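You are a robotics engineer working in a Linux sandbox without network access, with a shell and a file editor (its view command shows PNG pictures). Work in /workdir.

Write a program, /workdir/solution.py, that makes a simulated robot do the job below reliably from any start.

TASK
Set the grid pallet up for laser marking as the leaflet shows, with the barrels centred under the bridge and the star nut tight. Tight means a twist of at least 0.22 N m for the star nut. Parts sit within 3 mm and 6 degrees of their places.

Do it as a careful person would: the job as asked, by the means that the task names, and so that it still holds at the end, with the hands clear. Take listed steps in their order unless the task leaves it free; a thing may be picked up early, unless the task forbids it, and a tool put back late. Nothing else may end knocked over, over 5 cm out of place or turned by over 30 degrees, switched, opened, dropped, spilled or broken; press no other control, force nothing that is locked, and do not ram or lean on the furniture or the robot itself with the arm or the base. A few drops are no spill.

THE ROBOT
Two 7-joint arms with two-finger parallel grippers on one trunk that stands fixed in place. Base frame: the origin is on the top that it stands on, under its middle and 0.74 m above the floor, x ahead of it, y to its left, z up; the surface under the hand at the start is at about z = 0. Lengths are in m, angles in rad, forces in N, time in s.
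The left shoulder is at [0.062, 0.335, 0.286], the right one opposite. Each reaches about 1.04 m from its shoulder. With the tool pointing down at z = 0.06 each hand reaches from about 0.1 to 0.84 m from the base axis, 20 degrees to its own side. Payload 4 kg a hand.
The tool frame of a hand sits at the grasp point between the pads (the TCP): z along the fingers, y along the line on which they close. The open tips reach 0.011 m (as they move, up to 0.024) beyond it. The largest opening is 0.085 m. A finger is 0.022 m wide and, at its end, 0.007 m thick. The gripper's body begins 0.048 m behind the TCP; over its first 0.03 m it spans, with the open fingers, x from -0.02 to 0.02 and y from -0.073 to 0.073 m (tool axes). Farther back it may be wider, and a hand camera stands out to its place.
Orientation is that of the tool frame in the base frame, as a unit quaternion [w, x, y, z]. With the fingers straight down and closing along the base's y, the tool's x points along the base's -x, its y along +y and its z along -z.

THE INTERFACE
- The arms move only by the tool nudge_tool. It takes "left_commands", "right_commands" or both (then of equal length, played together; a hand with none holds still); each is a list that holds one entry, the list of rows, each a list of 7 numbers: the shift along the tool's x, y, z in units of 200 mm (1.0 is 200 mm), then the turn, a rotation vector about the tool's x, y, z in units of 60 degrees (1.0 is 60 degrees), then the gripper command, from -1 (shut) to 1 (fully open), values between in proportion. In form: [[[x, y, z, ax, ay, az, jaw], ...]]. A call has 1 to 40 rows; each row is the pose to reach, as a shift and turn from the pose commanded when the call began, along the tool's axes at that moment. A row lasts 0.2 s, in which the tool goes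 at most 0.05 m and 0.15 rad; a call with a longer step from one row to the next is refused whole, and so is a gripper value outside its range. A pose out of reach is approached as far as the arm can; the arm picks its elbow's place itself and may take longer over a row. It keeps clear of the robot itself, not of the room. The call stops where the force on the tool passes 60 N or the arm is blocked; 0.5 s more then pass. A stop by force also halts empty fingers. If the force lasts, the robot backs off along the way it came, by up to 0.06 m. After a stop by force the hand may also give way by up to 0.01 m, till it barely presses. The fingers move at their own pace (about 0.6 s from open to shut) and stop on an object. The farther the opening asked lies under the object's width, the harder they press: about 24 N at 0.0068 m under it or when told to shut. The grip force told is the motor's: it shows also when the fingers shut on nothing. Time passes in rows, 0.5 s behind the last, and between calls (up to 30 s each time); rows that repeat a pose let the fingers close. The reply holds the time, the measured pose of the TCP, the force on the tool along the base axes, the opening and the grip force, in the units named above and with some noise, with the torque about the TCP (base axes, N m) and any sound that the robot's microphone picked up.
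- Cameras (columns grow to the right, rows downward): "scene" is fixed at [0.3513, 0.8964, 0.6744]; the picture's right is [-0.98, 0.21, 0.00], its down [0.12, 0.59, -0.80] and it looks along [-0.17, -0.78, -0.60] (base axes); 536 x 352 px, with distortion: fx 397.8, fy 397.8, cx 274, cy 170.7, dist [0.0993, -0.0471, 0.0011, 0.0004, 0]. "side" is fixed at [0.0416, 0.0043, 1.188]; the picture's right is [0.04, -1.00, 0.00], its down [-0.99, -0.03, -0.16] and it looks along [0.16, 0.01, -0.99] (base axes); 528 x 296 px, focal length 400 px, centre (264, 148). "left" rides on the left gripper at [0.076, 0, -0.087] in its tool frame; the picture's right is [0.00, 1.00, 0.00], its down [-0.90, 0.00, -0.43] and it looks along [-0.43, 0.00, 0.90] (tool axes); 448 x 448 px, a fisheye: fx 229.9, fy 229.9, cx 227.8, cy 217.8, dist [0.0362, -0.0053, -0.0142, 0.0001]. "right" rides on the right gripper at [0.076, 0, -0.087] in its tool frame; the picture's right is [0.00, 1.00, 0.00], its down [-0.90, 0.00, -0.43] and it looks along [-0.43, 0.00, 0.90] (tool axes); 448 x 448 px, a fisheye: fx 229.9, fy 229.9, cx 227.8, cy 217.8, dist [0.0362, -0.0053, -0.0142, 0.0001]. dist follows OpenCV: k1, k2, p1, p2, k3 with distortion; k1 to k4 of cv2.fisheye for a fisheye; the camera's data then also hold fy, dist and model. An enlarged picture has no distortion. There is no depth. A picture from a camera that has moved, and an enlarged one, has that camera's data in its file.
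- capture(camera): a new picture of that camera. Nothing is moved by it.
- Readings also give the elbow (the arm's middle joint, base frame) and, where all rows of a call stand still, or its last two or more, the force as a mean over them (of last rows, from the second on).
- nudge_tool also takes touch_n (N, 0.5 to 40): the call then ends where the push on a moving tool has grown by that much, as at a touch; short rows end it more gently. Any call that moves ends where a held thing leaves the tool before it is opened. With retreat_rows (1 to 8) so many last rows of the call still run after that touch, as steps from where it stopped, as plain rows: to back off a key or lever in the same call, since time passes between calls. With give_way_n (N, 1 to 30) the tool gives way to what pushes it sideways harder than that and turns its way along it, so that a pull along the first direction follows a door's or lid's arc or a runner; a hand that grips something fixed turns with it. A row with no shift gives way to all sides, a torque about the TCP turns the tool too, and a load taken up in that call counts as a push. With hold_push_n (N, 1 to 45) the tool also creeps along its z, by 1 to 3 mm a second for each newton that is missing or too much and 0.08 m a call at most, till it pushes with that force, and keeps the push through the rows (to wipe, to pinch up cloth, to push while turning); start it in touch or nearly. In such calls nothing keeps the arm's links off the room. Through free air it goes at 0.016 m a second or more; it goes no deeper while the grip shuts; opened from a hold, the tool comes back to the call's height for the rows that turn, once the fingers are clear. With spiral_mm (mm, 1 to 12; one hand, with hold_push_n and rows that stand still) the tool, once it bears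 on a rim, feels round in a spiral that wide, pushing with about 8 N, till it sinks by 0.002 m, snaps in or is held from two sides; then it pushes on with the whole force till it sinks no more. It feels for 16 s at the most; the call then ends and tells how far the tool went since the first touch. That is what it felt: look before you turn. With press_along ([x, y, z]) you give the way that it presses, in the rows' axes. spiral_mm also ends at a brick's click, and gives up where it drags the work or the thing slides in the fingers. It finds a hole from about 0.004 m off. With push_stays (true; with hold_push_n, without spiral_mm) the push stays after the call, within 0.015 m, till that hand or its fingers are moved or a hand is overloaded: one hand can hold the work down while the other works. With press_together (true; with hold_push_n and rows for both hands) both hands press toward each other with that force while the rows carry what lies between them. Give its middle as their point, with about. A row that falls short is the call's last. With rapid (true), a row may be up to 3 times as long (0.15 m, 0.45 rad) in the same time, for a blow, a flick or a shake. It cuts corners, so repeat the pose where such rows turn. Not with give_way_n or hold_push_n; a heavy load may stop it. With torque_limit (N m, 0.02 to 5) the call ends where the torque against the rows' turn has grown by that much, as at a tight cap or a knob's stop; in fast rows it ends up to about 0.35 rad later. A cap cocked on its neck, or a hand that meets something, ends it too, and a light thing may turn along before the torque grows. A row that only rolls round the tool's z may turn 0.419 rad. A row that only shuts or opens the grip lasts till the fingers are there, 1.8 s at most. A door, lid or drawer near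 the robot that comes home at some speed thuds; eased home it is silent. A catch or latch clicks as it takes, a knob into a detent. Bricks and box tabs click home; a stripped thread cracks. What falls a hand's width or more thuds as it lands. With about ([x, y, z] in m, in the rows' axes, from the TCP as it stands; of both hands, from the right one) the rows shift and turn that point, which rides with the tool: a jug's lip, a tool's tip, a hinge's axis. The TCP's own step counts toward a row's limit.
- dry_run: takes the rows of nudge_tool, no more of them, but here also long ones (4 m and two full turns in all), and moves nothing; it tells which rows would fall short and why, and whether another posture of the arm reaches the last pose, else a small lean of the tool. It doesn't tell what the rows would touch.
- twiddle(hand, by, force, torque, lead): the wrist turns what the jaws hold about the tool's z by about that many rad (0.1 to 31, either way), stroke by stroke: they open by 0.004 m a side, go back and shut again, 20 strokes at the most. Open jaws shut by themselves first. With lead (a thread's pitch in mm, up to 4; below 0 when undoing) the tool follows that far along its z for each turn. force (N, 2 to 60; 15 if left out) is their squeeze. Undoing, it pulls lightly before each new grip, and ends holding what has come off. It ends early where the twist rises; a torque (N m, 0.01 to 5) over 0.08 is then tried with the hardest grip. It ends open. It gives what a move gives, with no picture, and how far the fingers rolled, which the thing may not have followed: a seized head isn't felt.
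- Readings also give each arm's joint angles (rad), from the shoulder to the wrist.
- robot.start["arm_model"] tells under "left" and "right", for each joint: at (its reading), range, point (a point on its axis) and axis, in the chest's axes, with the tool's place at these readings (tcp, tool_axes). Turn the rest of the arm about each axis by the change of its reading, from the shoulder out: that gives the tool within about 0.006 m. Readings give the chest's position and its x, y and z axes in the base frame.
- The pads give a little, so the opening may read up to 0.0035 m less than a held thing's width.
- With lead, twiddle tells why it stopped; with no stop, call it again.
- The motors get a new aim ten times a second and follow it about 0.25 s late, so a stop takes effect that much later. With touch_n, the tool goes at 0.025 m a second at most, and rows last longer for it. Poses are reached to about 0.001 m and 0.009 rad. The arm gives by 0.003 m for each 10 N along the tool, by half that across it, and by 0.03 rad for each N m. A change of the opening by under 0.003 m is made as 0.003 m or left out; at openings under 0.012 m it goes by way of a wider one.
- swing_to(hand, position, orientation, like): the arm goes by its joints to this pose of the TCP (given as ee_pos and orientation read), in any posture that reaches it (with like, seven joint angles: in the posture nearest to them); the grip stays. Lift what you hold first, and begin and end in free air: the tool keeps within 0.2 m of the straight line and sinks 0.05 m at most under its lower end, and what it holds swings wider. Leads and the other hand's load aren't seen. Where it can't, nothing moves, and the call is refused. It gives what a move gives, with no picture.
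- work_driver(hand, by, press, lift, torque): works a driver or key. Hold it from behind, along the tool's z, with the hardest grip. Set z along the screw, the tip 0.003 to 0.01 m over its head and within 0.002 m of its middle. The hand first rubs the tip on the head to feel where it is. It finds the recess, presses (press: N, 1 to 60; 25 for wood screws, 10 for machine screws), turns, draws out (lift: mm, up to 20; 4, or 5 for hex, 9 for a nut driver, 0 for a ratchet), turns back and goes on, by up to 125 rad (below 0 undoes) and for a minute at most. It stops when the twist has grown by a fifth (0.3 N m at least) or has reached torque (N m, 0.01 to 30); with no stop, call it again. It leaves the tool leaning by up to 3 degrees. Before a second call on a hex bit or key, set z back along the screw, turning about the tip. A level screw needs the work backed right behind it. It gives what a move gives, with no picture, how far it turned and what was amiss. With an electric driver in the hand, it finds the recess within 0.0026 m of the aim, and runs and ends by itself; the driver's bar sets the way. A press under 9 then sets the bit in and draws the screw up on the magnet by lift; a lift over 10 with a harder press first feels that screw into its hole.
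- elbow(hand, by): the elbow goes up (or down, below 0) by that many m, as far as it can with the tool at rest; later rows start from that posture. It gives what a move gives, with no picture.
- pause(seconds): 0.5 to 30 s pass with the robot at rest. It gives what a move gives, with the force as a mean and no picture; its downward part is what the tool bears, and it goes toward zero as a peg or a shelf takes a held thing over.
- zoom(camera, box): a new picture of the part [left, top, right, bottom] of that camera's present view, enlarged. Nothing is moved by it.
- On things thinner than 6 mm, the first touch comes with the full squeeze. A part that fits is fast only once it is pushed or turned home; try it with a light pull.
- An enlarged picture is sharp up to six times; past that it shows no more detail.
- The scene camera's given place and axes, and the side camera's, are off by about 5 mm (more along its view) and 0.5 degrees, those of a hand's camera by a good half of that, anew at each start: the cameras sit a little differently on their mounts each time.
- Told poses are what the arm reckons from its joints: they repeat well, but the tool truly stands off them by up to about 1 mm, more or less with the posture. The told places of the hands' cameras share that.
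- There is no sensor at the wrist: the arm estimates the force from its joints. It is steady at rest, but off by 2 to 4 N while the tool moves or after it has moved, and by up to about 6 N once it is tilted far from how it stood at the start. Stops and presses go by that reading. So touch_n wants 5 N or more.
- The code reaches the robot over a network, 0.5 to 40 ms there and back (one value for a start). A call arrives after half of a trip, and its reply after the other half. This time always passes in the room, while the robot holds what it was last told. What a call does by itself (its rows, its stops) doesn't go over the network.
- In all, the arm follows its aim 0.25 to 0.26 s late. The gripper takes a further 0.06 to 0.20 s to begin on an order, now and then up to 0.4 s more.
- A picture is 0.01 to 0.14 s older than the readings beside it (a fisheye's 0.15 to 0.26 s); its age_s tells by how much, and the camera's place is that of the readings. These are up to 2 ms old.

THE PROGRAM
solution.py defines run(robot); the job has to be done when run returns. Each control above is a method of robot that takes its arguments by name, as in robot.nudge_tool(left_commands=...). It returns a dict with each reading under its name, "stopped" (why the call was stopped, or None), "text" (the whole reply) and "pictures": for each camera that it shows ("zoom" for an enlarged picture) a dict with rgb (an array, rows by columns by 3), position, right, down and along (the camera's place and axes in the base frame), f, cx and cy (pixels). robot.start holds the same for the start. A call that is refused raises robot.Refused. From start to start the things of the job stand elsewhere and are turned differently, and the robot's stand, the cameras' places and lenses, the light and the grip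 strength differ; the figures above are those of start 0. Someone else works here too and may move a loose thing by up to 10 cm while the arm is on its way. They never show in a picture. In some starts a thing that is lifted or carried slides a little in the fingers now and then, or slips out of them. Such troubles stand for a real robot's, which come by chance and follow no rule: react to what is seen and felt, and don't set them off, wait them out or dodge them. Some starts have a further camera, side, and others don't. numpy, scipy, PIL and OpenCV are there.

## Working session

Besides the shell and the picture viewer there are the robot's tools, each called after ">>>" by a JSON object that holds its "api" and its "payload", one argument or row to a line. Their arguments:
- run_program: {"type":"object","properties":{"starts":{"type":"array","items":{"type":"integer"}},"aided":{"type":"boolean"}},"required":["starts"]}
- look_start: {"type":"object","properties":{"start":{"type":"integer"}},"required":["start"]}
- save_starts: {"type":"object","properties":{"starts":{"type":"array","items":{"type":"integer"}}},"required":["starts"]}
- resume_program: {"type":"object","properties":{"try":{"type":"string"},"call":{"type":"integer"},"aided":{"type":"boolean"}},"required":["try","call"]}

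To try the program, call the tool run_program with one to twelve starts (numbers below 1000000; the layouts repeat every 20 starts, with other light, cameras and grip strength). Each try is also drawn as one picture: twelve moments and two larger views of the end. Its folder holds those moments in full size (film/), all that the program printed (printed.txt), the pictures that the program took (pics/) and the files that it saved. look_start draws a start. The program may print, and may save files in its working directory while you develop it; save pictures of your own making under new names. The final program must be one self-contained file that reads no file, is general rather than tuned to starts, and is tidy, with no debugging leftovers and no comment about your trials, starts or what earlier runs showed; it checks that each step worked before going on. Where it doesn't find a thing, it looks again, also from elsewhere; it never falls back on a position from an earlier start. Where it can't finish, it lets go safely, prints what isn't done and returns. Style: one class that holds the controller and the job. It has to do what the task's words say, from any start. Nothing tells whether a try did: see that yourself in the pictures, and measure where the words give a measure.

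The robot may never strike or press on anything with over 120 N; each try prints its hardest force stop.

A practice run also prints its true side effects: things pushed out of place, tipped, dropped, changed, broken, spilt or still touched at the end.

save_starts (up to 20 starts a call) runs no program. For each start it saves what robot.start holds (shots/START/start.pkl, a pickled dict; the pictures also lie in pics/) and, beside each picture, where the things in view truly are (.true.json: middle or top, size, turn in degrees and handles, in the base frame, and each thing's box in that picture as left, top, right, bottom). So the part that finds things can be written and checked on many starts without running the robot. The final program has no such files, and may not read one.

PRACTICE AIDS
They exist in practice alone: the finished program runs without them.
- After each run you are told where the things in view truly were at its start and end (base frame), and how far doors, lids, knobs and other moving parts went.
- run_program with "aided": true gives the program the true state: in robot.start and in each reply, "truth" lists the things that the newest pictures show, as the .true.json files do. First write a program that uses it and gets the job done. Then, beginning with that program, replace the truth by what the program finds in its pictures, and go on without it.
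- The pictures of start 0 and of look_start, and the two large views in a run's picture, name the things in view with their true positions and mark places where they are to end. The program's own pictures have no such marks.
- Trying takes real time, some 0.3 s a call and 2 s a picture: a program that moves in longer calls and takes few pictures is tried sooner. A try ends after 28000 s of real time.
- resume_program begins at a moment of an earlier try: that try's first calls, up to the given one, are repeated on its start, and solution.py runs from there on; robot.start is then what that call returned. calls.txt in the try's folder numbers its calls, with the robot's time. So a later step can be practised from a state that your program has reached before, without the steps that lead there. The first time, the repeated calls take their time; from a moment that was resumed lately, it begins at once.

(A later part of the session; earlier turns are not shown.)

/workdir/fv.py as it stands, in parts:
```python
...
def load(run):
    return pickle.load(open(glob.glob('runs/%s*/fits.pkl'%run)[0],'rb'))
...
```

```bash
cd /workdir && sed -n 421,800p src/d_job.py; cat dbg.py
```

```text
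            point = apply(pose, kind.middle)
            if all(np.hypot(*(point - other)[:2]) > 0.02 for _, other in places) and self.vacant(kind, pose):
                doubts = sum(sought is kind and np.hypot(*(point - other)[:2]) < 0.02
                             for sought, other in self.doubts)
                places.append((score - 0.15 * doubts, point))
        best = 0.25, None
        for _, point in sorted(places, key=lambda place: -place[0])[:5]:
            self.doubts.append((kind, point))
            best = max(best, self.identify(kind, point), key=lambda option: option[0])
            if best[0] > 0.45:
                break
        if best[1] is not None:
            self.things.insert(0, loose_part(kind, best[1]))
            self.things[0].sure = True

    def lose(self, thing, point):
        """Strikes a part from the list and looks for it round a point."""
        self.things = [other for other in self.things if other is not thing]
        self.seek(thing.kind, self.look_about(point, CRUISE), point[:2], (0.18, 0.18))

    def measure(self, thing, pictures, span=0.008):
        """Tells whether the pictures show a part about where it was thought to lie, and corrects that.

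        Several views also tell its height and its tilt.
        """
        kind, middle = thing.kind, middle_of(thing)
        yaw = 0 if kind.axle is not None and abs(thing.pose[2, :3] @ kind.axle) > 0.9 else min(
            0.008 / max(kind.half), 0.3)
        height, tilt = (0.002, 0.02) if len(pictures) > 1 else (0.0002, 0.002)
        pose, share = fit(self.screened(pictures, middle, thing), kind, thing.pose, shift(*middle),
                          (span, span, 0, 0, 0, yaw), (0.02, 0.02, height, tilt, tilt, yaw + 0.001))
        if share > 0.4:
            thing.pose = pose
        return share > 0.4

    def examine(self, thing):
        """Measures a part from three sides."""
        return self.measure(thing, self.look_about(middle_of(thing), CRUISE, around(thing.kind, thing.pose)))

    # -------------------------------------------------------------------------------- planning

    def cost(self, hand, pose, width, openings, obstacles):
        """How awkward it is to take or leave a part at this pose, and the best opening for it."""
        way = [pose, shift(z=0.012) @ pose, shift(z=0.035) @ pose, hover(pose),
               lifted(pose, CRUISE), lifted(hover(pose), CRUISE)]
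        room = min(self.joint_room(hand, pose) for pose in way[:1] + way[3:])
        if room < 0 or pose[2, 3] + tip_reach(width) * pose[2, 2] - 0.011 * abs(pose[2, 0]) < 0.0005:
            return np.inf, None
        best, shut = (np.inf, None), self.gaps(hand, way[:1], hand_balls(width), obstacles)
        for rank, extra in enumerate(openings):
            opening = min(width + extra, OPEN)
            gaps = np.minimum(self.gaps(hand, way, hand_balls(opening), obstacles), shut)
            crowding = (np.clip(1 - gaps / 0.01, 0, 1) ** 2).sum() + 3000 * max(-gaps.min(), 0)
            best = min(best, (crowding + 0.4 * rank, opening))
            if crowding < 0.4 or shut.min() < -0.005:
                break
        return best[0] + max(1 - room / 0.4, 0) ** 2, best[1]

    def grips(self, thing, jaws, leans):
        """Ways to hold a part: (cost for being lopsided, tool pose, that pose seen from the part, width)."""
        up = thing.pose[2, :3]
        for rank, jaw in enumerate(jaws):
            spots = [spot for spot in jaw.spots if thing.turns or spot[2] == jaw.spots[0][2]]
            for axis in jaw.axes[np.abs(jaw.axes @ up) < (0.1 if thing.flat else 0.72)]:
                pose = levelled(thing.kind, thing.pose, up - (axis @ up) * axis)
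                from_part, (x, y, _) = np.linalg.inv(pose), pose[:3, :3] @ axis
                for spot, lean, (aside, higher) in itertools.product(spots, leans, SHIFTS):
                    point = apply(pose, spot) + aside * np.array([-y, x, 0])
                    point[2] = (max(point[2] - 0.006, 0.0008) + higher
                                + 0.006 * np.cos(lean) + 0.011 * abs(np.sin(lean)))
                    tool = hand_pose(point, np.arctan2(x, -y), lean) @ shift(z=0.006 - tip_reach(jaw.width))
                    cost = (3 * abs(lean) + 40 * abs(spot[0]) + 150 * higher + 300 * abs(aside)
                            + 6 * abs(axis @ up) + 0.5 * rank)
                    yield cost, tool, from_part @ tool, jaw.width

    def best_release(self, hand, grip, width, goals, obstacles):
        """The cheapest of these poses to bring a part to that is held so: (cost, pose)."""
        best = np.inf, None
        for goal in upright_for(grip, goals):
            pose = goal @ grip
            cost = 0.1 * abs(self.posture(hand, pose)[5]) + abs(lean_of(pose))
            if cost < best[0]:
                cost += self.cost(hand, pose, width, (0.012, 0.006), obstacles)[0]
                best = min(best, (cost, goal), key=lambda option: option[0])
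        return best

    def plan(self, thing, goals, jaws, leans=LEANS):
        """The cheapest way to move a part to one of the goals, which are given for each hand."""
        obstacles = {hand: self.obstacles(hand, but=thing) for hand in HANDS}
        body = packed(boxes_of(thing.kind, np.eye(4)))
        best, limit = SimpleNamespace(cost=HOPELESS), HOPELESS
        for lopsided, pose, grip, width in sorted(self.grips(thing, jaws, leans), key=lambda grip: grip[0]):
            if lopsided > limit:
                break
            palm = np.array([ball for ball in hand_balls(width) if ball[3] > 0.015])
            if (not len(upright_for(grip, goals["left"]))
                    or (box_distance(apply(grip, palm[:, :3]), body).min(axis=1) < palm[:, 3]).any()):
                continue
            for hand in HANDS:
                cost, opening = self.cost(hand, pose, width, (0.02, 0.012, 0.006), obstacles[hand])
                away = step_between(self.tool(hand), hover(pose))
                cost += lopsided + 0.5 * min(np.linalg.norm(away[:3]), 0.6) + 0.1 * np.linalg.norm(away[3:])
                if cost < best.cost:
                    leaving, goal = self.best_release(hand, grip, width, goals[hand], obstacles[hand])
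                    if cost + leaving < best.cost:
                        best = SimpleNamespace(cost=cost + leaving, hand=hand, pick=pose, grip=grip,
                                               width=width, opening=opening, goal=goal, step=None)
                        limit = (lopsided + best.cost) / 2
        return best

    def free_spots(self, hand, thing, turns):
        """Poses on the bare mat near a part, so many quarter turns from upright, that are easy to get at."""
        kind = thing.kind
        points = np.array([(x, self.centre[1] + y, 0.015)
                           for x in np.arange(0.12, 0.53, 0.02) for y in np.arange(-0.46, 0.47, 0.02)])
        room = box_distance(points, self.obstacles(hand, but=thing)).min(axis=1) - max(kind.half)
        reach = np.abs(np.hypot(*(points - self.shoulder[hand])[:, :2].T) - 0.44)
        merit = (np.minimum(room, 0.06) - np.maximum(reach - 0.14, 0)
                 - 0.05 * np.hypot(*(points - middle_of(thing))[:, :2].T))
        spot, yaws = points[merit.argmax()], np.arange(0, 6.28, np.pi / 8)
        if turns == thing.turns > 0:        # the hand leans best across the line from its shoulder
            yaws = yaws[np.abs(np.cos(yaws - np.arctan2(*(spot - self.shoulder[hand])[1::-1]))) < 0.4]
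        return np.vstack([shift(*spot[:2]) @ turn("z", yaw) @ rest @ kind.same for yaw in yaws
                          for rest, left in zip(kind.rests, kind.turns) if left == turns])

    def next_move(self, thing, step):
        """The plan that takes a part to its place, or else to the mat, nearer to upright if it can."""
        kind, options = thing.kind, []
        if thing.flat and not thing.turns:
            plan = self.plan(thing, {hand: self.pallet[hand] @ step.place @ kind.same for hand in HANDS},
                             kind.jaws[:1], LEANS[:1] if kind is NUT else LEANS)
            plan.step = step
            options.append((plan.cost - 4 * step.tries, plan))
        for turns in range(max(thing.turns - 1, 0), thing.turns + 1):
            if not options or options[0][0] > 8 * bool(thing.turns) + 2:
                plan = self.plan(thing, {hand: self.free_spots(hand, thing, turns) for hand in HANDS}, kind.jaws)
                options.append((plan.cost + 8 * (turns == thing.turns > 0), plan))
        options = [option for option in options if option[1].cost < HOPELESS]
        if not options:
            raise RuntimeError(f"the {kind.name} lies where the fingers cannot get at it")
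        return min(options, key=lambda option: option[0])[1]

    # -------------------------------------------------------------------------------- handling

    def holds(self, hand, width):
        return -0.005 < self.readings[hand + "_width"] - width < 0.003

    def take(self, thing, step):
        """Goes to a part, measures it and grips it; gives the plan for it, or None."""
        kind, measured = thing.kind, None
        sure, thing.sure = thing.sure, False
        for _ in range(5):
            plan = self.next_move(thing, step)
            hand, above = plan.hand, hover(plan.pick)
            miss = step_between(self.tool(hand), above)
            if measured == hand and np.linalg.norm(miss[:3]) < 0.02 and np.linalg.norm(miss[3:]) < 0.4:
                break
            self.opening[hand] = min(plan.width + 0.03, OPEN)
            self.travel(hand, above)
            measured = hand
            if not self.measure(thing, [self.look(hand, around(kind, thing.pose))]) and not sure:
                self.lose(thing, middle_of(thing))
                return None
        self.opening[hand] = plan.opening
        top = apply(thing.pose, kind.corners)[:, 2].max()
        self.settle(hand, shift(z=np.clip(top - plan.pick[2, 3] + 0.034, 0.012, 0.06)) @ plan.pick, 0.0006)
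        if self.lower(hand, plan.pick[2, 3], 0.003, 8) < 0.003:
            thing.grip, thing.width = plan.grip @ np.linalg.inv(plan.pick) @ self.tool(hand), plan.width
            self.set_jaws(hand, 0.0)
            if self.holds(hand, plan.width):
                self.held, thing.hand = thing, hand
                self.measure_grip(hand, lifted=False)
                return plan
            self.set_jaws(hand, plan.opening)
        self.slide(hand, shift(z=0.04) @ self.tool(hand))
        self.lose(thing, middle_of(thing))
        return None

    def measure_grip(self, hand, lifted=True):
        """Sees how the held part sits in the fingers; once lifted, it may have slid and tilted."""
        tool, thing = self.tool(hand), self.held
        expected = tool @ np.linalg.inv(thing.grip)
        corners = around(thing.kind, expected)
        picture = self.look(hand, np.vstack([corners, corners - (0, 0, 0.008 * lifted)]))
        pads = shift(*apply(tool, (0, 0, tip_reach(thing.width) - 0.006))) @ turn("z", heading(tool))
        span, trust = (0.003, 0.002, 0, 0, 0, 0), (0.003, 0.002, 0.0001, 0.002, 0.002, 0.005)
        if lifted:
            span, trust = (0.004, 0.001, 0.008, 0, 0.15, 0), (0.0005, 0.001, 0.003, 0.002, 0.015, 0.005)
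        pose, share = fit([picture], thing.kind, expected, pads, span, trust)
        if share > 0.3:
            thing.grip = np.linalg.inv(pose) @ tool

    def measure_goal(self, hand, goal):
        """Where a goal on the pallet is, by the holes that the camera sees round the held part."""
        pallet = self.pallet[hand]
        near = HOLES[np.hypot(*(apply(pallet, HOLES) - goal[:3, 3])[:, :2].T) < 0.07]
        picture = self.look(hand, apply(pallet, near))
        picture.blinds += boxes_of(self.held.kind, self.tool(hand) @ np.linalg.inv(self.held.grip))
        picture.blinds += [box for thing in self.things if thing.placed
                           for box in boxes_of(thing.kind, thing.pose)]
        seen, share = fit([picture], PALLET, pallet, shift(*goal[:3, 3]), (0.002, 0.002, 0, 0, 0, 0),
                          (0.002, 0.002, 0.001, 0.003, 0.003, 0.01))
        return seen @ np.linalg.inv(pallet) @ goal if share > 0.3 else goal

    def set_down(self, hand, goal, step=None):
        """Carries the held part over a goal and lowers it by touch; tells whether it got there."""
        thing, rims = self.held, step.rims if step else []
        entry = max(rims, default=0.005)
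        slack = 0.01 if thing.kind is NUT else min(rims, default=0.016) / 2
        self.slide(hand, shift(z=0.02) @ self.tool(hand), 0.008)
        if self.holds(hand, thing.width):
            self.travel(hand, shift(z=entry + 0.02) @ goal @ thing.grip)
        for _ in range(3):
            if not self.holds(hand, thing.width):
                break
            self.measure_grip(hand)
            seen = self.measure_goal(hand, goal) if step else goal
            seat = seen @ thing.grip
            self.settle(hand, shift(z=entry + 0.006) @ seat, 0.0003 if step else 0.001)
            if not self.holds(hand, thing.width):
                break
            over = self.lower(hand, seat[2, 3] - 0.008, 0.002, 6) - 0.008
            if over > slack and all(abs(over - rim) > 0.005 for rim in rims):
                over = self.lower(hand, seat[2, 3] - 0.008, 0.002, 14) - 0.008
            elif over > slack:
                tool = self.tool(hand)
                self.follow(hand, [tool] * 2, hold_push_n=10, spiral_mm=3,
                            press_along=(-tool[2, :3]).tolist())
                over = self.lower(hand, seat[2, 3] - 0.008, 0.002, 6) - 0.008
            if over < slack:
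                vars(thing).update(vars(loose_part(thing.kind, seen)))
                return self.holds(hand, thing.width)
            self.slide(hand, shift(z=entry + 0.02 - over) @ self.tool(hand), 0.005)
        return False

    def let_go(self, hand):
        """Opens the fingers as far as there is room and backs off to look."""
        tool, thing = self.tool(hand), self.held
        opening = self.cost(hand, tool, thing.width, (0.012, 0.006), self.obstacles(hand))[1]
        self.set_jaws(hand, opening or thing.width + 0.006)
        self.held = None
        self.slide(hand, shift(z=0.035) @ tool, 0.01)
        self.opening[hand] = min(thing.width + 0.03, OPEN)
        self.slide(hand, hover(tool))

    def lay_aside(self, hand):
        """Sets the held part down on the mat; tells whether it got there."""
        thing = self.held
        _, goal = self.best_release(hand, thing.grip, thing.width, self.free_spots(hand, thing, thing.turns),
                                    self.obstacles(hand))
        return goal is not None and self.set_down(hand, goal)

    def recover(self, hand, goal):
        """Looks for the part that has left the fingers: at its goal if that is near, else all round."""
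        thing, tool = self.held, self.tool(hand)
        self.held, self.shaken = None, True
        self.slide(hand, lifted(tool, CRUISE))
        self.opening[hand] = OPEN
        vars(thing).update(vars(loose_part(thing.kind, goal)))
        point = middle_of(thing)
        if (thing.kind is NUT or apart(tool, goal @ thing.grip) > 0.04 or not self.examine(thing)
                or np.linalg.norm(middle_of(thing) - point) > 0.002):
            self.lose(thing, tool[:3, 3])

    def tighten(self, hand):
        """Screws the held nut down until its twist rises to the torque asked, and lets go of it."""
        tight = any("torque" in (self.call("twiddle", hand=hand, by=31, torque=0.33, lead=1.25)["stopped"] or "")
                    for _ in range(5))
        high = (self.tool(hand) @ np.linalg.inv(self.held.grip))[2, 3] - self.held.pose[2, 3]
        self.let_go(hand)
        if not tight or high > 0.004:
            raise RuntimeError("the star nut could not be screwed down tight")

    # ------------------------------------------------------------------------------- the steps

    def steps(self):
        """The leaflet's steps. rims are the heights over its place at which a part may catch."""
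        blue, red = self.by_tint[:2], self.by_tint[-2:]
        vee, nest = (shift(*pair.mean(axis=0)) @ turn("z", np.arctan2(*(pair[1] - pair[0])[1::-1]))
                     for pair in (red, blue))
        stud = apply(self.pallet["left"], red.mean(axis=0))
        self.low.append(rod(stud, (*stud[:2], STUD_TOP - 0.004), 0.004))
        steps = [(PIN, shift(*hole) @ shift(z=-SOCKET), [SOCKET]) for hole in (*red, *blue)]
        steps += [(VEE, vee, [STUD_TOP - TOP, 0.018]), (NEST, nest, [0.018]),
                  (TAG, nest @ shift(z=0.022), [])]
        steps += [(BARREL, vee @ shift(x, 0, 0.033) @ turn("z", np.pi / 2), []) for x in (0.03, -0.03)]
        steps += [(BRIDGE, vee @ shift(z=0.033), [STUD_TOP - TOP - 0.042]),
                  (NUT, vee @ shift(z=0.052), [STUD_TOP - TOP - 0.052])]
        return [SimpleNamespace(kind=kind, place=place, rims=rims, thing=None, tries=0)
                for kind, place, rims in steps]

    def sits(self, thing, step):
        """Whether a part lies well within what the job allows of its place."""
        miss = step_between(self.pallet["left"] @ step.place @ shift(*thing.kind.middle),
                            thing.pose @ shift(*thing.kind.middle))
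        askew = abs(np.sin(heading(thing.pose) - heading(self.pallet["left"] @ step.place)))
        return (not thing.turns and np.linalg.norm(miss[:3]) < 0.0023
                and (askew < 0.07 or thing.kind.period < np.pi))

    def work_on(self, step):
        """Brings a step one move nearer to being done."""
        kind = step.kind
        loose = [thing for thing in self.things if thing.kind is kind and not thing.placed]
        if not loose:
            self.seek(kind, self.look_round(), self.centre, BENCH)
            return
        thing = loose[0]
        if kind is not NUT and self.sits(thing, step):
            step.thing, thing.placed = thing, True
            return
        plan = self.take(thing, step)
        if plan is None:
            return
        hand, there = plan.hand, self.set_down(plan.hand, plan.goal, plan.step)
        if there and plan.step and kind is NUT:
            self.tighten(hand)
            step.thing = thing
        elif there or self.holds(hand, thing.width) and self.lay_aside(hand):
            self.let_go(hand)
            if not (self.measure(thing, [self.look(hand, around(kind, thing.pose))], 0.004)
                    or self.examine(thing)):
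                self.lose(thing, middle_of(thing))
        elif self.holds(hand, thing.width):
            raise RuntimeError(f"the {kind.name} cannot be set down")
        else:
            self.recover(hand, plan.goal)

    def review(self, steps):
        """Looks again at the parts that merely lie in their places, and reopens the steps of strays."""
        steps = [step for step in steps if step.thing and step.kind in (TAG, BARREL, BRIDGE)]
        self.shaken = False
        if not steps:
            return
        points = np.vstack([around(step.kind, step.thing.pose) for step in steps])
        pictures = self.look_about((points.min(axis=0) + points.max(axis=0)) / 2, CRUISE, points)
        for step in steps:
            thing = step.thing
            if not (self.measure(thing, pictures) and self.sits(thing, step)):
                if not (self.examine(thing) and self.sits(thing, step)):
                    step.thing, thing.placed = None, False
                    self.lose(thing, middle_of(thing))

    def run(self):
        steps = []
        try:
            self.find_bench()
            steps = self.steps()
            while not all(step.thing for step in steps):
                step = next(step for step in steps if not step.thing)
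                step.tries += 1
                if step.tries > 14:
                    raise RuntimeError(f"the {step.kind.name} could not be put in its place")
                self.work_on(step)
                if self.shaken or step is steps[-3] and step.thing:
                    self.review(steps)
        except (RuntimeError, self.robot.Refused) as trouble:
            missing = [step.kind.name for step in steps if not step.thing]
            print(f"Not done: {trouble}. Still to be set up: {', '.join(missing) or 'everything'}.")
        self.withdraw()

    def withdraw(self):
        """Lets go of what is still held and takes the hands clear."""
        try:
            if self.held:
                hand = self.held.hand
                if not self.lay_aside(hand):
                    self.lower(hand, 0.0, 0.005, 6)
                self.set_jaws(hand, self.held.width + 0.006)
                self.held = None
            for hand in HANDS:
                self.park(hand)
        except self.robot.Refused as trouble:
            print("The hands could not be taken clear:", trouble)


def run(robot):
    PalletJob(robot).run()

# ===== dev only
import pickle as _pk, time as _tm, sys as _sys
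np.set_printoptions(precision=1,suppress=True,linewidth=200)
_J=[None]; _FITS=[]; _TRUTH={}; _SEEK=[]; _Q=[0]
_F=open('log.txt','w')
def _log(*a): print('%6.1f'%_J[0].readings['clock'],*a,file=_F,flush=True)
def _yaw(P): return np.degrees(heading(P))
def _desc(k,P): return '%s yaw %.1f tilt %.1f'%(apply(P,k.middle)*1e3,_yaw(P),np.degrees(np.arccos(np.clip(P[2,2],-1,1))))
def _true(k,P,tr):
    tr=[t for t in tr or [] if t['name']==k.name]
    if not tr: return ''
    t=min(tr,key=lambda t:np.linalg.norm(apply(P,k.middle)-t['centre']))
    return '| true %s yaw %s tilt %s'%(np.array(t['centre'])*1e3,t['yaw'],t['tilt'])
def _pk1(p): return dict(data=p.data,pose=p.pose,gain=_J[0].gain[p.hand],blinds=p.blinds,hand=p.hand)
_fit0=fit
def fit(pictures,kind,guess,frame,span,trust):
    P,sh=_fit0(pictures,kind,guess,frame,span,trust)
    if _Q[0]: return P,sh
    st=step_between(frame,P@np.linalg.inv(guess)@frame)*1e3
    _log('   fit#%d'%len(_FITS),kind.name[-6:],'x%d'%len(pictures) if len(pictures)>1 else '','share %.2f'%sh,'step',st,'' if kind is PALLET else _desc(kind,P)+_true(kind,P,_TRUTH.get('t')))
    _FITS.append(dict(_pk1(pictures[0]),all=[_pk1(p) for p in pictures],kind=kind.name,guess=guess,frame=frame,span=span,trust=trust,P=P,share=sh,truth=_TRUTH.get('t'),clock=_J[0].readings['clock']))
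    return P,sh
_loc0=locate
def locate(pictures,kind,centre,solid):
    _Q[0]=1; P,sh=_loc0(pictures,kind,centre,solid); _Q[0]=0
    _log('   locate#%d'%len(_FITS),kind.name[-6:],'at',centre*1e3,'share %.2f'%sh,_desc(kind,P)+_true(kind,P,_TRUTH.get('t')))
    _FITS.append(dict(_pk1(pictures[0]),all=[_pk1(p) for p in pictures],kind=kind.name,centre=centre,solid=solid,P=P,share=sh,truth=_TRUTH.get('t'),clock=_J[0].readings['clock']))
    return P,sh
class _R:
    def __init__(s,r): s.r=r; s.start=r.start; s.Refused=r.Refused
    def __getattr__(s,n):
        def f(**kw):
            r=getattr(s.r,n)(**kw)
            if r.get('truth') and n in('zoom','capture'): _TRUTH['t']=r['truth']['things'] if isinstance(r['truth'],dict) else r['truth']
            o={k:v for k,v in kw.items() if 'commands' not in k and k not in('position','orientation','like')}
            if n=='twiddle' or 'spiral_mm' in kw: h=kw.get('hand') or ('left' if 'left_commands' in kw else 'right'); _log('  ',n,np.array(r[h+'_ee_pos'])*1e3,'F',r[h+'_wrist_force'],'w %.1f'%(r[h+'_width']*1e3),(r['stopped'] or '')[:75],[(k[-14:],v) for k,v in r.items() if 'since' in k or 'rolled' in k or 'sound' in k])
            elif n=='nudge_tool' and (r['stopped'] or 'touch_n' in kw or 'sound' in r['text'].lower()):
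                h='left' if 'left_commands' in kw else 'right'
                _log('   nudge',o,'->',(r['stopped'] or '').replace('stopped in ','').replace('the force on the tool changed by as much as was asked','TOUCH').split(';')[0],np.array(r[h+'_ee_pos'])*1e3,'F',r[h+'_wrist_force'],'w %.1f'%(r[h+'_width']*1e3),[l for l in r['text'].split('\n') if 'sound' in l.lower()] or '')
            return r
        return f
def _wrap(name,after,before=None):
    f0=getattr(PalletJob,name)
    def f(s,*a,**k):
        if before: before(s,a)
        t=_tm.process_time(); r=f0(s,*a,**k); after(s,a,k,r,_tm.process_time()-t); return r
    setattr(PalletJob,name,f)
def _parts(s): return ' '.join('%s%s%s'%(x.kind.name.split()[-1][:2],np.int32(middle_of(x)*1e3),'' if not x.turns and x.flat else 'T%d%s'%(x.turns,'' if x.flat else 't')) for x in s.things if not x.placed)
_wrap('next_move',lambda s,a,k,r,t:_log('  plan',a[0].kind.name,'FINAL' if r.step else 'DETOUR %s'%(r.goal[:2,3]*1e3),'cost %.1f'%r.cost,r.hand,'lean %.2f>%.2f'%(lean_of(r.pick),lean_of(r.goal@r.grip)),'w %d open %d'%(r.width*1e3,r.opening*1e3),'grip',r.grip[:3,3]*1e3,'q7 %.1f'%s.posture(r.hand,r.pick)[5],'%.1f'%s.posture(r.hand,r.goal@r.grip)[5],'cpu %.1f'%t))
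_wrap('find_bench',lambda s,a,k,r,t:_log('parts',_parts(s)))
def _sk(s,a): _SEEK.append(dict(kind=a[0].name,pics=[_pk1(p) for p in a[1]],centre=a[2],reach=a[3],truth=_TRUTH.get('t'),boxes=s.on_bench(),out=s.keep_out+s.tall,pallet=s.pallet,clock=s.readings['clock'])); _log('SEEK#%d'%(len(_SEEK)-1),a[0].name,'truth',[(np.int32(np.array(t['centre'])*1e3).tolist(),t['yaw'],t['tilt']) for t in _TRUTH.get('t') or [] if t['name']==a[0].name])
_wrap('seek',lambda s,a,k,r,t:_log('   sought',_parts(s)[:60]),_sk)
_wrap('travel',lambda s,a,k,r,t:(r and np.linalg.norm(s.elbow(a[0],a[1])-s.readings[a[0]+'_elbow'])<0.2) or _log('  TRAVEL',a[0],r,step_between(s.tool(a[0]),a[1])*1e3,'elbow off %.2f'%np.linalg.norm(s.elbow(a[0],a[1])-s.readings[a[0]+'_elbow'])))
_wrap('settle',lambda s,a,k,r,t:_log('   settle',step_between(s.tool(a[0]),a[1])*1e3))
_wrap('lower',lambda s,a,k,r,t:_log('   lower left %.1f'%(r*1e3)))
_wrap('set_jaws',lambda s,a,k,r,t:_log('   jaws %.1f -> %.1f'%(a[1]*1e3,s.readings[a[0]+'_width']*1e3),'N',s.readings[a[0]+'_finger_force']))
_wrap('work_on',lambda s,a,k,r,t:a[0].thing and _log('PUT',a[0].kind.name,'tries',a[0].tries))
_wrap('recover',lambda s,a,k,r,t:0,lambda s,a:_log('SLIP',s.held.kind.name,'tool',s.tool(a[0])[:3,3]*1e3))
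_wrap('lose',lambda s,a,k,r,t:0,lambda s,a:_log('LOST',a[0].kind.name,'at',a[1]*1e3))
_wrap('lay_aside',lambda s,a,k,r,t:0,lambda s,a:_log('ASIDE',s.held.kind.name))
_wrap('review',lambda s,a,k,r,t:0,lambda s,a:_log('REVIEW'))
_wrap('tighten',lambda s,a,k,r,t:0,lambda s,a:_log('   seat z %.1f'%((s.held.pose[2,3]+(s.tool(a[0])-s.tool(a[0])@np.linalg.inv(s.held.grip))[2,3])*1e3)))
def _dump(): _pk.dump(_FITS,open('fits.pkl','wb')); _pk.dump(_SEEK,open('seek.pkl','wb'))
def run(robot):
    j=PalletJob(_R(robot)); _J[0]=j
    try: j.run()
    except Exception:
        import traceback; traceback.print_exc(file=_sys.stdout)
    _dump()
```

```bash
cd /workdir && cat er5.py; echo ------; cat er4.py; echo -----; cat ed.py; cat sm.py; cat fv.py
```

```text
exec(open('er4.py').read().split("for f in sorted")[0])
for run,h in [('018_start50','left'),('018_start46','left'),('016_start9','right'),('016_start4','right'),('018_start47','right')]:
    FF=[F for F in load(run) if F['hand']==h]; V=FF[:4]; PP=[pic_of(F) for F in V]
    G=[F for F in FF[4:] if 'span' in F and F['trust'][0]==.003 and F['share']>.45]
    corr=np.eye(4); pal=V[0]['guess']
    for rnd in range(1):
        W=[]
        for F,p in zip(V,PP):
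            p.pose=cam(F,'hyb')@corr
            seen,sh=fit([p],PALLET,pal,pal,(.014,.014,0,0,0,.06) if rnd==0 else np.zeros(6),(0.02,0.02,0.02,0.03,0.03,0.1)); W.append((F,np.linalg.inv(p.pose)@seen,sh))
        def misses(g):
            grid=apply(shift(*g[6:8])@turn('z',g[8]),HOLES); r=[g[:3]/.004,g[3:6]/.006]
            for F,rel,_ in W:
                c=cam(F,'hyb')@twist(g[:6]); rays=apply(rel,HOLES)@c[:3,:3].T
                r.append((c[:3,3]+rays*(TOP-c[2,3])/rays[:,2:]-grid)[:,:2].ravel()/MM)
            return np.concatenate(r)
        s=least_squares(misses,np.r_[np.zeros(6),pal[:2,3],0],x_scale=MM); corr=twist(s.x[:6]); pal=shift(*s.x[6:8])@turn('z',s.x[8])
        y=[apply(np.linalg.inv(F['data']['tool'])@cam(F,'hyb')@corr@np.linalg.inv(F['pose'])@F['P'],KS[F['kind']].middle)[1]*1e3 for F in G]
        print(run,h,rnd,s.x*1e3,'rms %.2f'%s.fun[6:].std(),[int(100*w[2]) for w in W],'y %.1f'%np.mean(y))
------
exec(open('fv.py').read().split("if __name__")[0])
np.set_printoptions(precision=1,suppress=True)
C=np.eye(4); a=np.arctan2(.43,.903); C[:3]=np.c_[[0,1,0],[-np.cos(a),0,-np.sin(a)],[-np.sin(a),0,np.cos(a)],[.076,0,-.087]]
def cam(F,mode):
    d=F['data']; T=np.eye(4); T[:3]=np.c_[d['right'],d['down'],d['along'],d['position']]
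    if mode=='tool': return d['tool']@C
    if mode=='hyb': T[:3,3]=d['tool'][:3,3]-T[:3,:3]@np.linalg.inv(C)[:3,3]
    return T
for f in sorted(glob.glob('runs/01[68]*/fits.pkl')):
  for h in HANDS:
    FF=[F for F in pickle.load(open(f,'rb')) if F['hand']==h]; V=FF[:4]
    G=[F for F in FF[4:] if 'span' in F and F['trust'][0]==.003 and F['share']>.45]
    H=[F for F in FF[4:] if 'span' in F and F['trust'][0]==.02 and F['share']>.45 and len(F.get('all',[0]))==1 and F['truth']]
    if len(G)<4 or V[3]['kind']!='pallet' or V[3]['trust'][0]!=.02: continue
    out=f.split('/')[1][-7:]+h[0]
    for mode in ('told','tool','hyb'):
        def misses(g):
            grid=apply(shift(*g[6:8])@turn('z',g[8]),HOLES); r=[g[:3]/.004,g[3:6]/.006]
            for F in V:
                c=cam(F,mode)@twist(g[:6]); rays=apply(np.linalg.inv(F['pose'])@F['P'],HOLES)@c[:3,:3].T
                r.append((c[:3,3]+rays*(TOP-c[2,3])/rays[:,2:]-grid)[:,:2].ravel()/MM)
            return np.concatenate(r)
        s=least_squares(misses,np.r_[np.zeros(6),V[0]['P'][:2,3],0],x_scale=MM)
        y=[apply(np.linalg.inv(F['data']['tool'])@cam(F,mode)@twist(s.x[:6])@np.linalg.inv(F['pose'])@F['P'],KS[F['kind']].middle)[1]*1e3 for F in G]
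        out+=' | %s rms %.2f pal %s y %.1f±%.1f'%(mode,s.fun[6:].std(),(s.x[6:8]*1e3+5)%10-5,np.mean(y),np.std(y))
    print(out)
-----
class Ed:
    def __init__(s,f): s.f=f; s.s=open(f).read()
    def rep(s,a,b,cnt=1):
        assert s.s.count(a)==cnt,(a,s.s.count(a)); s.s=s.s.replace(a,b)
    def between(s,a,b,new):
        assert s.s.count(a)==1,(a,s.s.count(a))
        i=s.s.index(a); j=s.s.index(b,i); s.s=s.s[:i]+new+s.s[j:]
    def save(s): open(s.f,'w').write(s.s)
# summary of runs: python3 sm.py 018 [-v]
import sys,glob,re
for f in sorted(glob.glob('runs/%s*/log.txt'%sys.argv[1]),key=lambda f:int(f.split('start')[1].split('/')[0])):
    L=open(f).read().split('\n'); ev=[]
    for l in L:
        w=l.split()
        if len(w)<2: continue
        if w[1] in('SLIP','LOST','ASIDE','TRAVEL'): ev.append('%s:%s@%d'%(w[1],w[3][:3] if w[1]!='TRAVEL' else w[3],float(w[0])))
        elif w[1]=='plan' and 'DETOUR' in l and not (ev and ev[-1].startswith('DET')): ev.append('DET@%d'%float(w[0]))
        elif w[1]=='nudge_tool': ev.append('SPIRAL@%d'%float(w[0]))
        elif w[1].startswith('locate'): ev.append('loc'+re.search(r'share (\S+)',l)[1][1:])
        elif w[1].startswith('fit') and float(re.search(r'share (\S+)',l)[1])<0.42: ev.append('low:%s%s%s'%(w[1][3:],w[2][-3:],re.search(r'share (\S+)',l)[1][1:]))
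        elif w[1]=='nudge' and "'touch_n': 14" in l: ev.append('PUSH@%d'%float(w[0]))
        elif w[1]=='nudge' and 'touch_n' not in l: ev.append('STOP@%d'%float(w[0]))
    n=sum(l.split()[1:2]==['PUT'] for l in L); pr=open(f.replace('log.txt','printed.txt')).read().strip()
    print(f.split('/')[1],'put',n,'t',L[-2].split()[0],' '.join(ev),pr[-300:])
# view fits: python3 fv.py run cols scale idx...
exec(open('vt.py').read())
def load(run):
    return pickle.load(open(glob.glob('runs/%s*/fits.pkl'%run)[0],'rb'))
KS={k.name:k for k in [k for k,_ in KIT]+[PALLET]}
def pic_of(F):
    d=F['data']; rgb=np.float32(d['rgb']*F['gain'])
    return SimpleNamespace(rgb=rgb,pose=F['pose'],f=d['f'],cx=d['cx'],cy=d['cy'],fisheye=d['dist'] if d.get('model')=='fisheye' else None,maps=colour_maps(rgb,F["pose"][2,3]/d["f"]),blinds=F['blinds'],data=d,hand=F['hand'])
if __name__=='__main__':
    FF=load(sys.argv[1]); s=float(sys.argv[3])
    tile([draw(pic_of(FF[int(i)]),KS[FF[int(i)]['kind']],FF[int(i)]['P'],'%s %.2f'%(i,FF[int(i)]['share']),s) for i in sys.argv[4:]],int(sys.argv[2]))
```

```bash
cd /workdir && python3 - <<'E'
import pickle,numpy as np
np.set_printoptions(precision=4,suppress=True,linewidth=200)
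F=pickle.load(open('runs/018_start46/fits.pkl','rb'))
for f in F[:12]:
    d=f['data']; T=d['tool']
    P=np.eye(4); P[:3]=np.c_[d['right'],d['down'],d['along'],d['position']]
    Q=np.linalg.inv(T)@P
    print(f['hand'],d['rgb'].shape,round(d['f']),round(d['cx']),round(d['cy']),Q[:3,3]*1e3,Q[:3,2],Q[:3,0])
E
ls runs/018_start46
```

```text
right (448, 448, 3) 361 214 395 [ 75.7563   0.6921 -88.0456] [-0.4296 -0.0007  0.903 ] [-0.0018  1.     -0.0001]
right (448, 448, 3) 204 238 344 [ 75.3267   0.0523 -88.1   ] [-0.4302  0.0011  0.9026] [ 0.0008  1.     -0.0009]
right (448, 448, 3) 198 240 345 [ 77.2095  -0.0058 -88.147 ] [-0.4291 -0.0015  0.9033] [-0.0016  1.      0.0009]
right (448, 448, 3) 357 217 401 [ 76.5988  -0.6078 -88.1332] [-0.43   -0.0007  0.9028] [0.0007 1.     0.001 ]
left (448, 448, 3) 350 223 396 [ 76.4432  -0.788  -86.3961] [-0.4294  0.0002  0.9031] [0.0002 1.     0.    ]
left (448, 448, 3) 141 302 302 [ 76.7976  -0.2561 -86.8129] [-0.4301  0.0002  0.9028] [-0.0007  1.0001 -0.0007]
left (448, 448, 3) 140 301 301 [ 75.9126   0.5159 -86.4278] [-0.4315 -0.0009  0.9021] [0.0006 1.     0.0013]
left (448, 448, 3) 347 223 392 [ 76.3849   0.5228 -86.8   ] [-0.4304  0.0004  0.9026] [-0.0003  0.9999 -0.0005]
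right (448, 448, 3) 1327 223 288 [ 75.8662   0.7317 -88.2882] [-0.4307 -0.0006  0.9026] [0.0006 1.     0.001 ]
right (448, 448, 3) 1303 235 22 [ 76.0881   0.7594 -88.2881] [-0.4302 -0.001   0.9028] [0.0003 1.     0.0013]
right (448, 448, 3) 1307 217 33 [ 75.4226  -0.3496 -88.18  ] [-0.4298  0.      0.9029] [ 0.  1. -0.]
right (448, 448, 3) 569 220 235 [ 75.4226  -0.3496 -88.18  ] [-0.4298  0.      0.9028] [ 0.  1. -0.]
calls.txt
film
film.png
fits.pkl
log.txt
pics
printed.txt
seek.pkl
solution.py
```

```bash
cd /workdir && grep -n -B6 -A8 "TRAVEL" runs/018_start47/log.txt | cut -c1-220 | head -60; grep -n -i "short" runs/018_start47/calls.txt | cut -c1-400 | head
```

```text
60- 217.1   plan locating pin FINAL cost 2.9 right lean 0.60>0.60 w 12 open 32 grip [10.2  0.  44. ] q7 1.2 -0.5 cpu 1.3
61- 220.2    settle [-0.2  0.2 -0.5  1.4 -2.4 -1.1]
62- 220.2    nudge {'touch_n': 8} ->  [145.4 352.8  43.9] F [-0.7, 1.2, 2.8] w 31.6 
63- 222.1    lower left -0.2
64- 223.4    jaws 0.0 -> 12.0 N 24.3
65- 224.4    fit#24 ng pin  share 0.49 step [ 1.1  0.1  0.  -1.2 -0.1  0. ] [136.4 354.5  15.9] yaw -11.2 tilt 0.1| true [137. 354.  15.] yaw 156.0 tilt 2
66: 227.2   TRAVEL right False [  170.1   246.8  -112.1 -1191.1     1.9 -1753.2] elbow off 0.16
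67- 228.2    fit#25 ng pin  share 0.49 step [-0.   0.2 -1.1 -0.9  2.7  0.1] [134.2 346.1  56.2] yaw -8.9 tilt 0.1| true [135. 345.  55.] yaw 158.0 tilt 2
68- 229.4    fit#26 pallet  share 0.00 step [0. 0. 0. 0. 0. 0.] 
69- 242.3    settle [ 0.3 -0.   0.2  0.5 -1.4  3.6]
70- 242.3    nudge {'touch_n': 6} -> row 6 (right hand): TOUCH [306.7  69.4  64.6] F [0.1, 0.7, 4.6] w 12.0 
71- 244.1    lower left 19.6
72- 244.1    nudge_tool [304.8  72.2  53.9] F [-1.6, -0.2, 5.3] w 12.0 stopped in row 2 (right hand): it sank and bears again, or is held from two [('he first touch', [-0.0022, 0.0026, -0.0106])]
73- 256.3    nudge {'touch_n': 6} -> row 4 (right hand): TOUCH [304.9  72.2  53.9] F [-1.5, 0.0, 4.8] w 12.0 
74- 257.5    lower left 8.9
```

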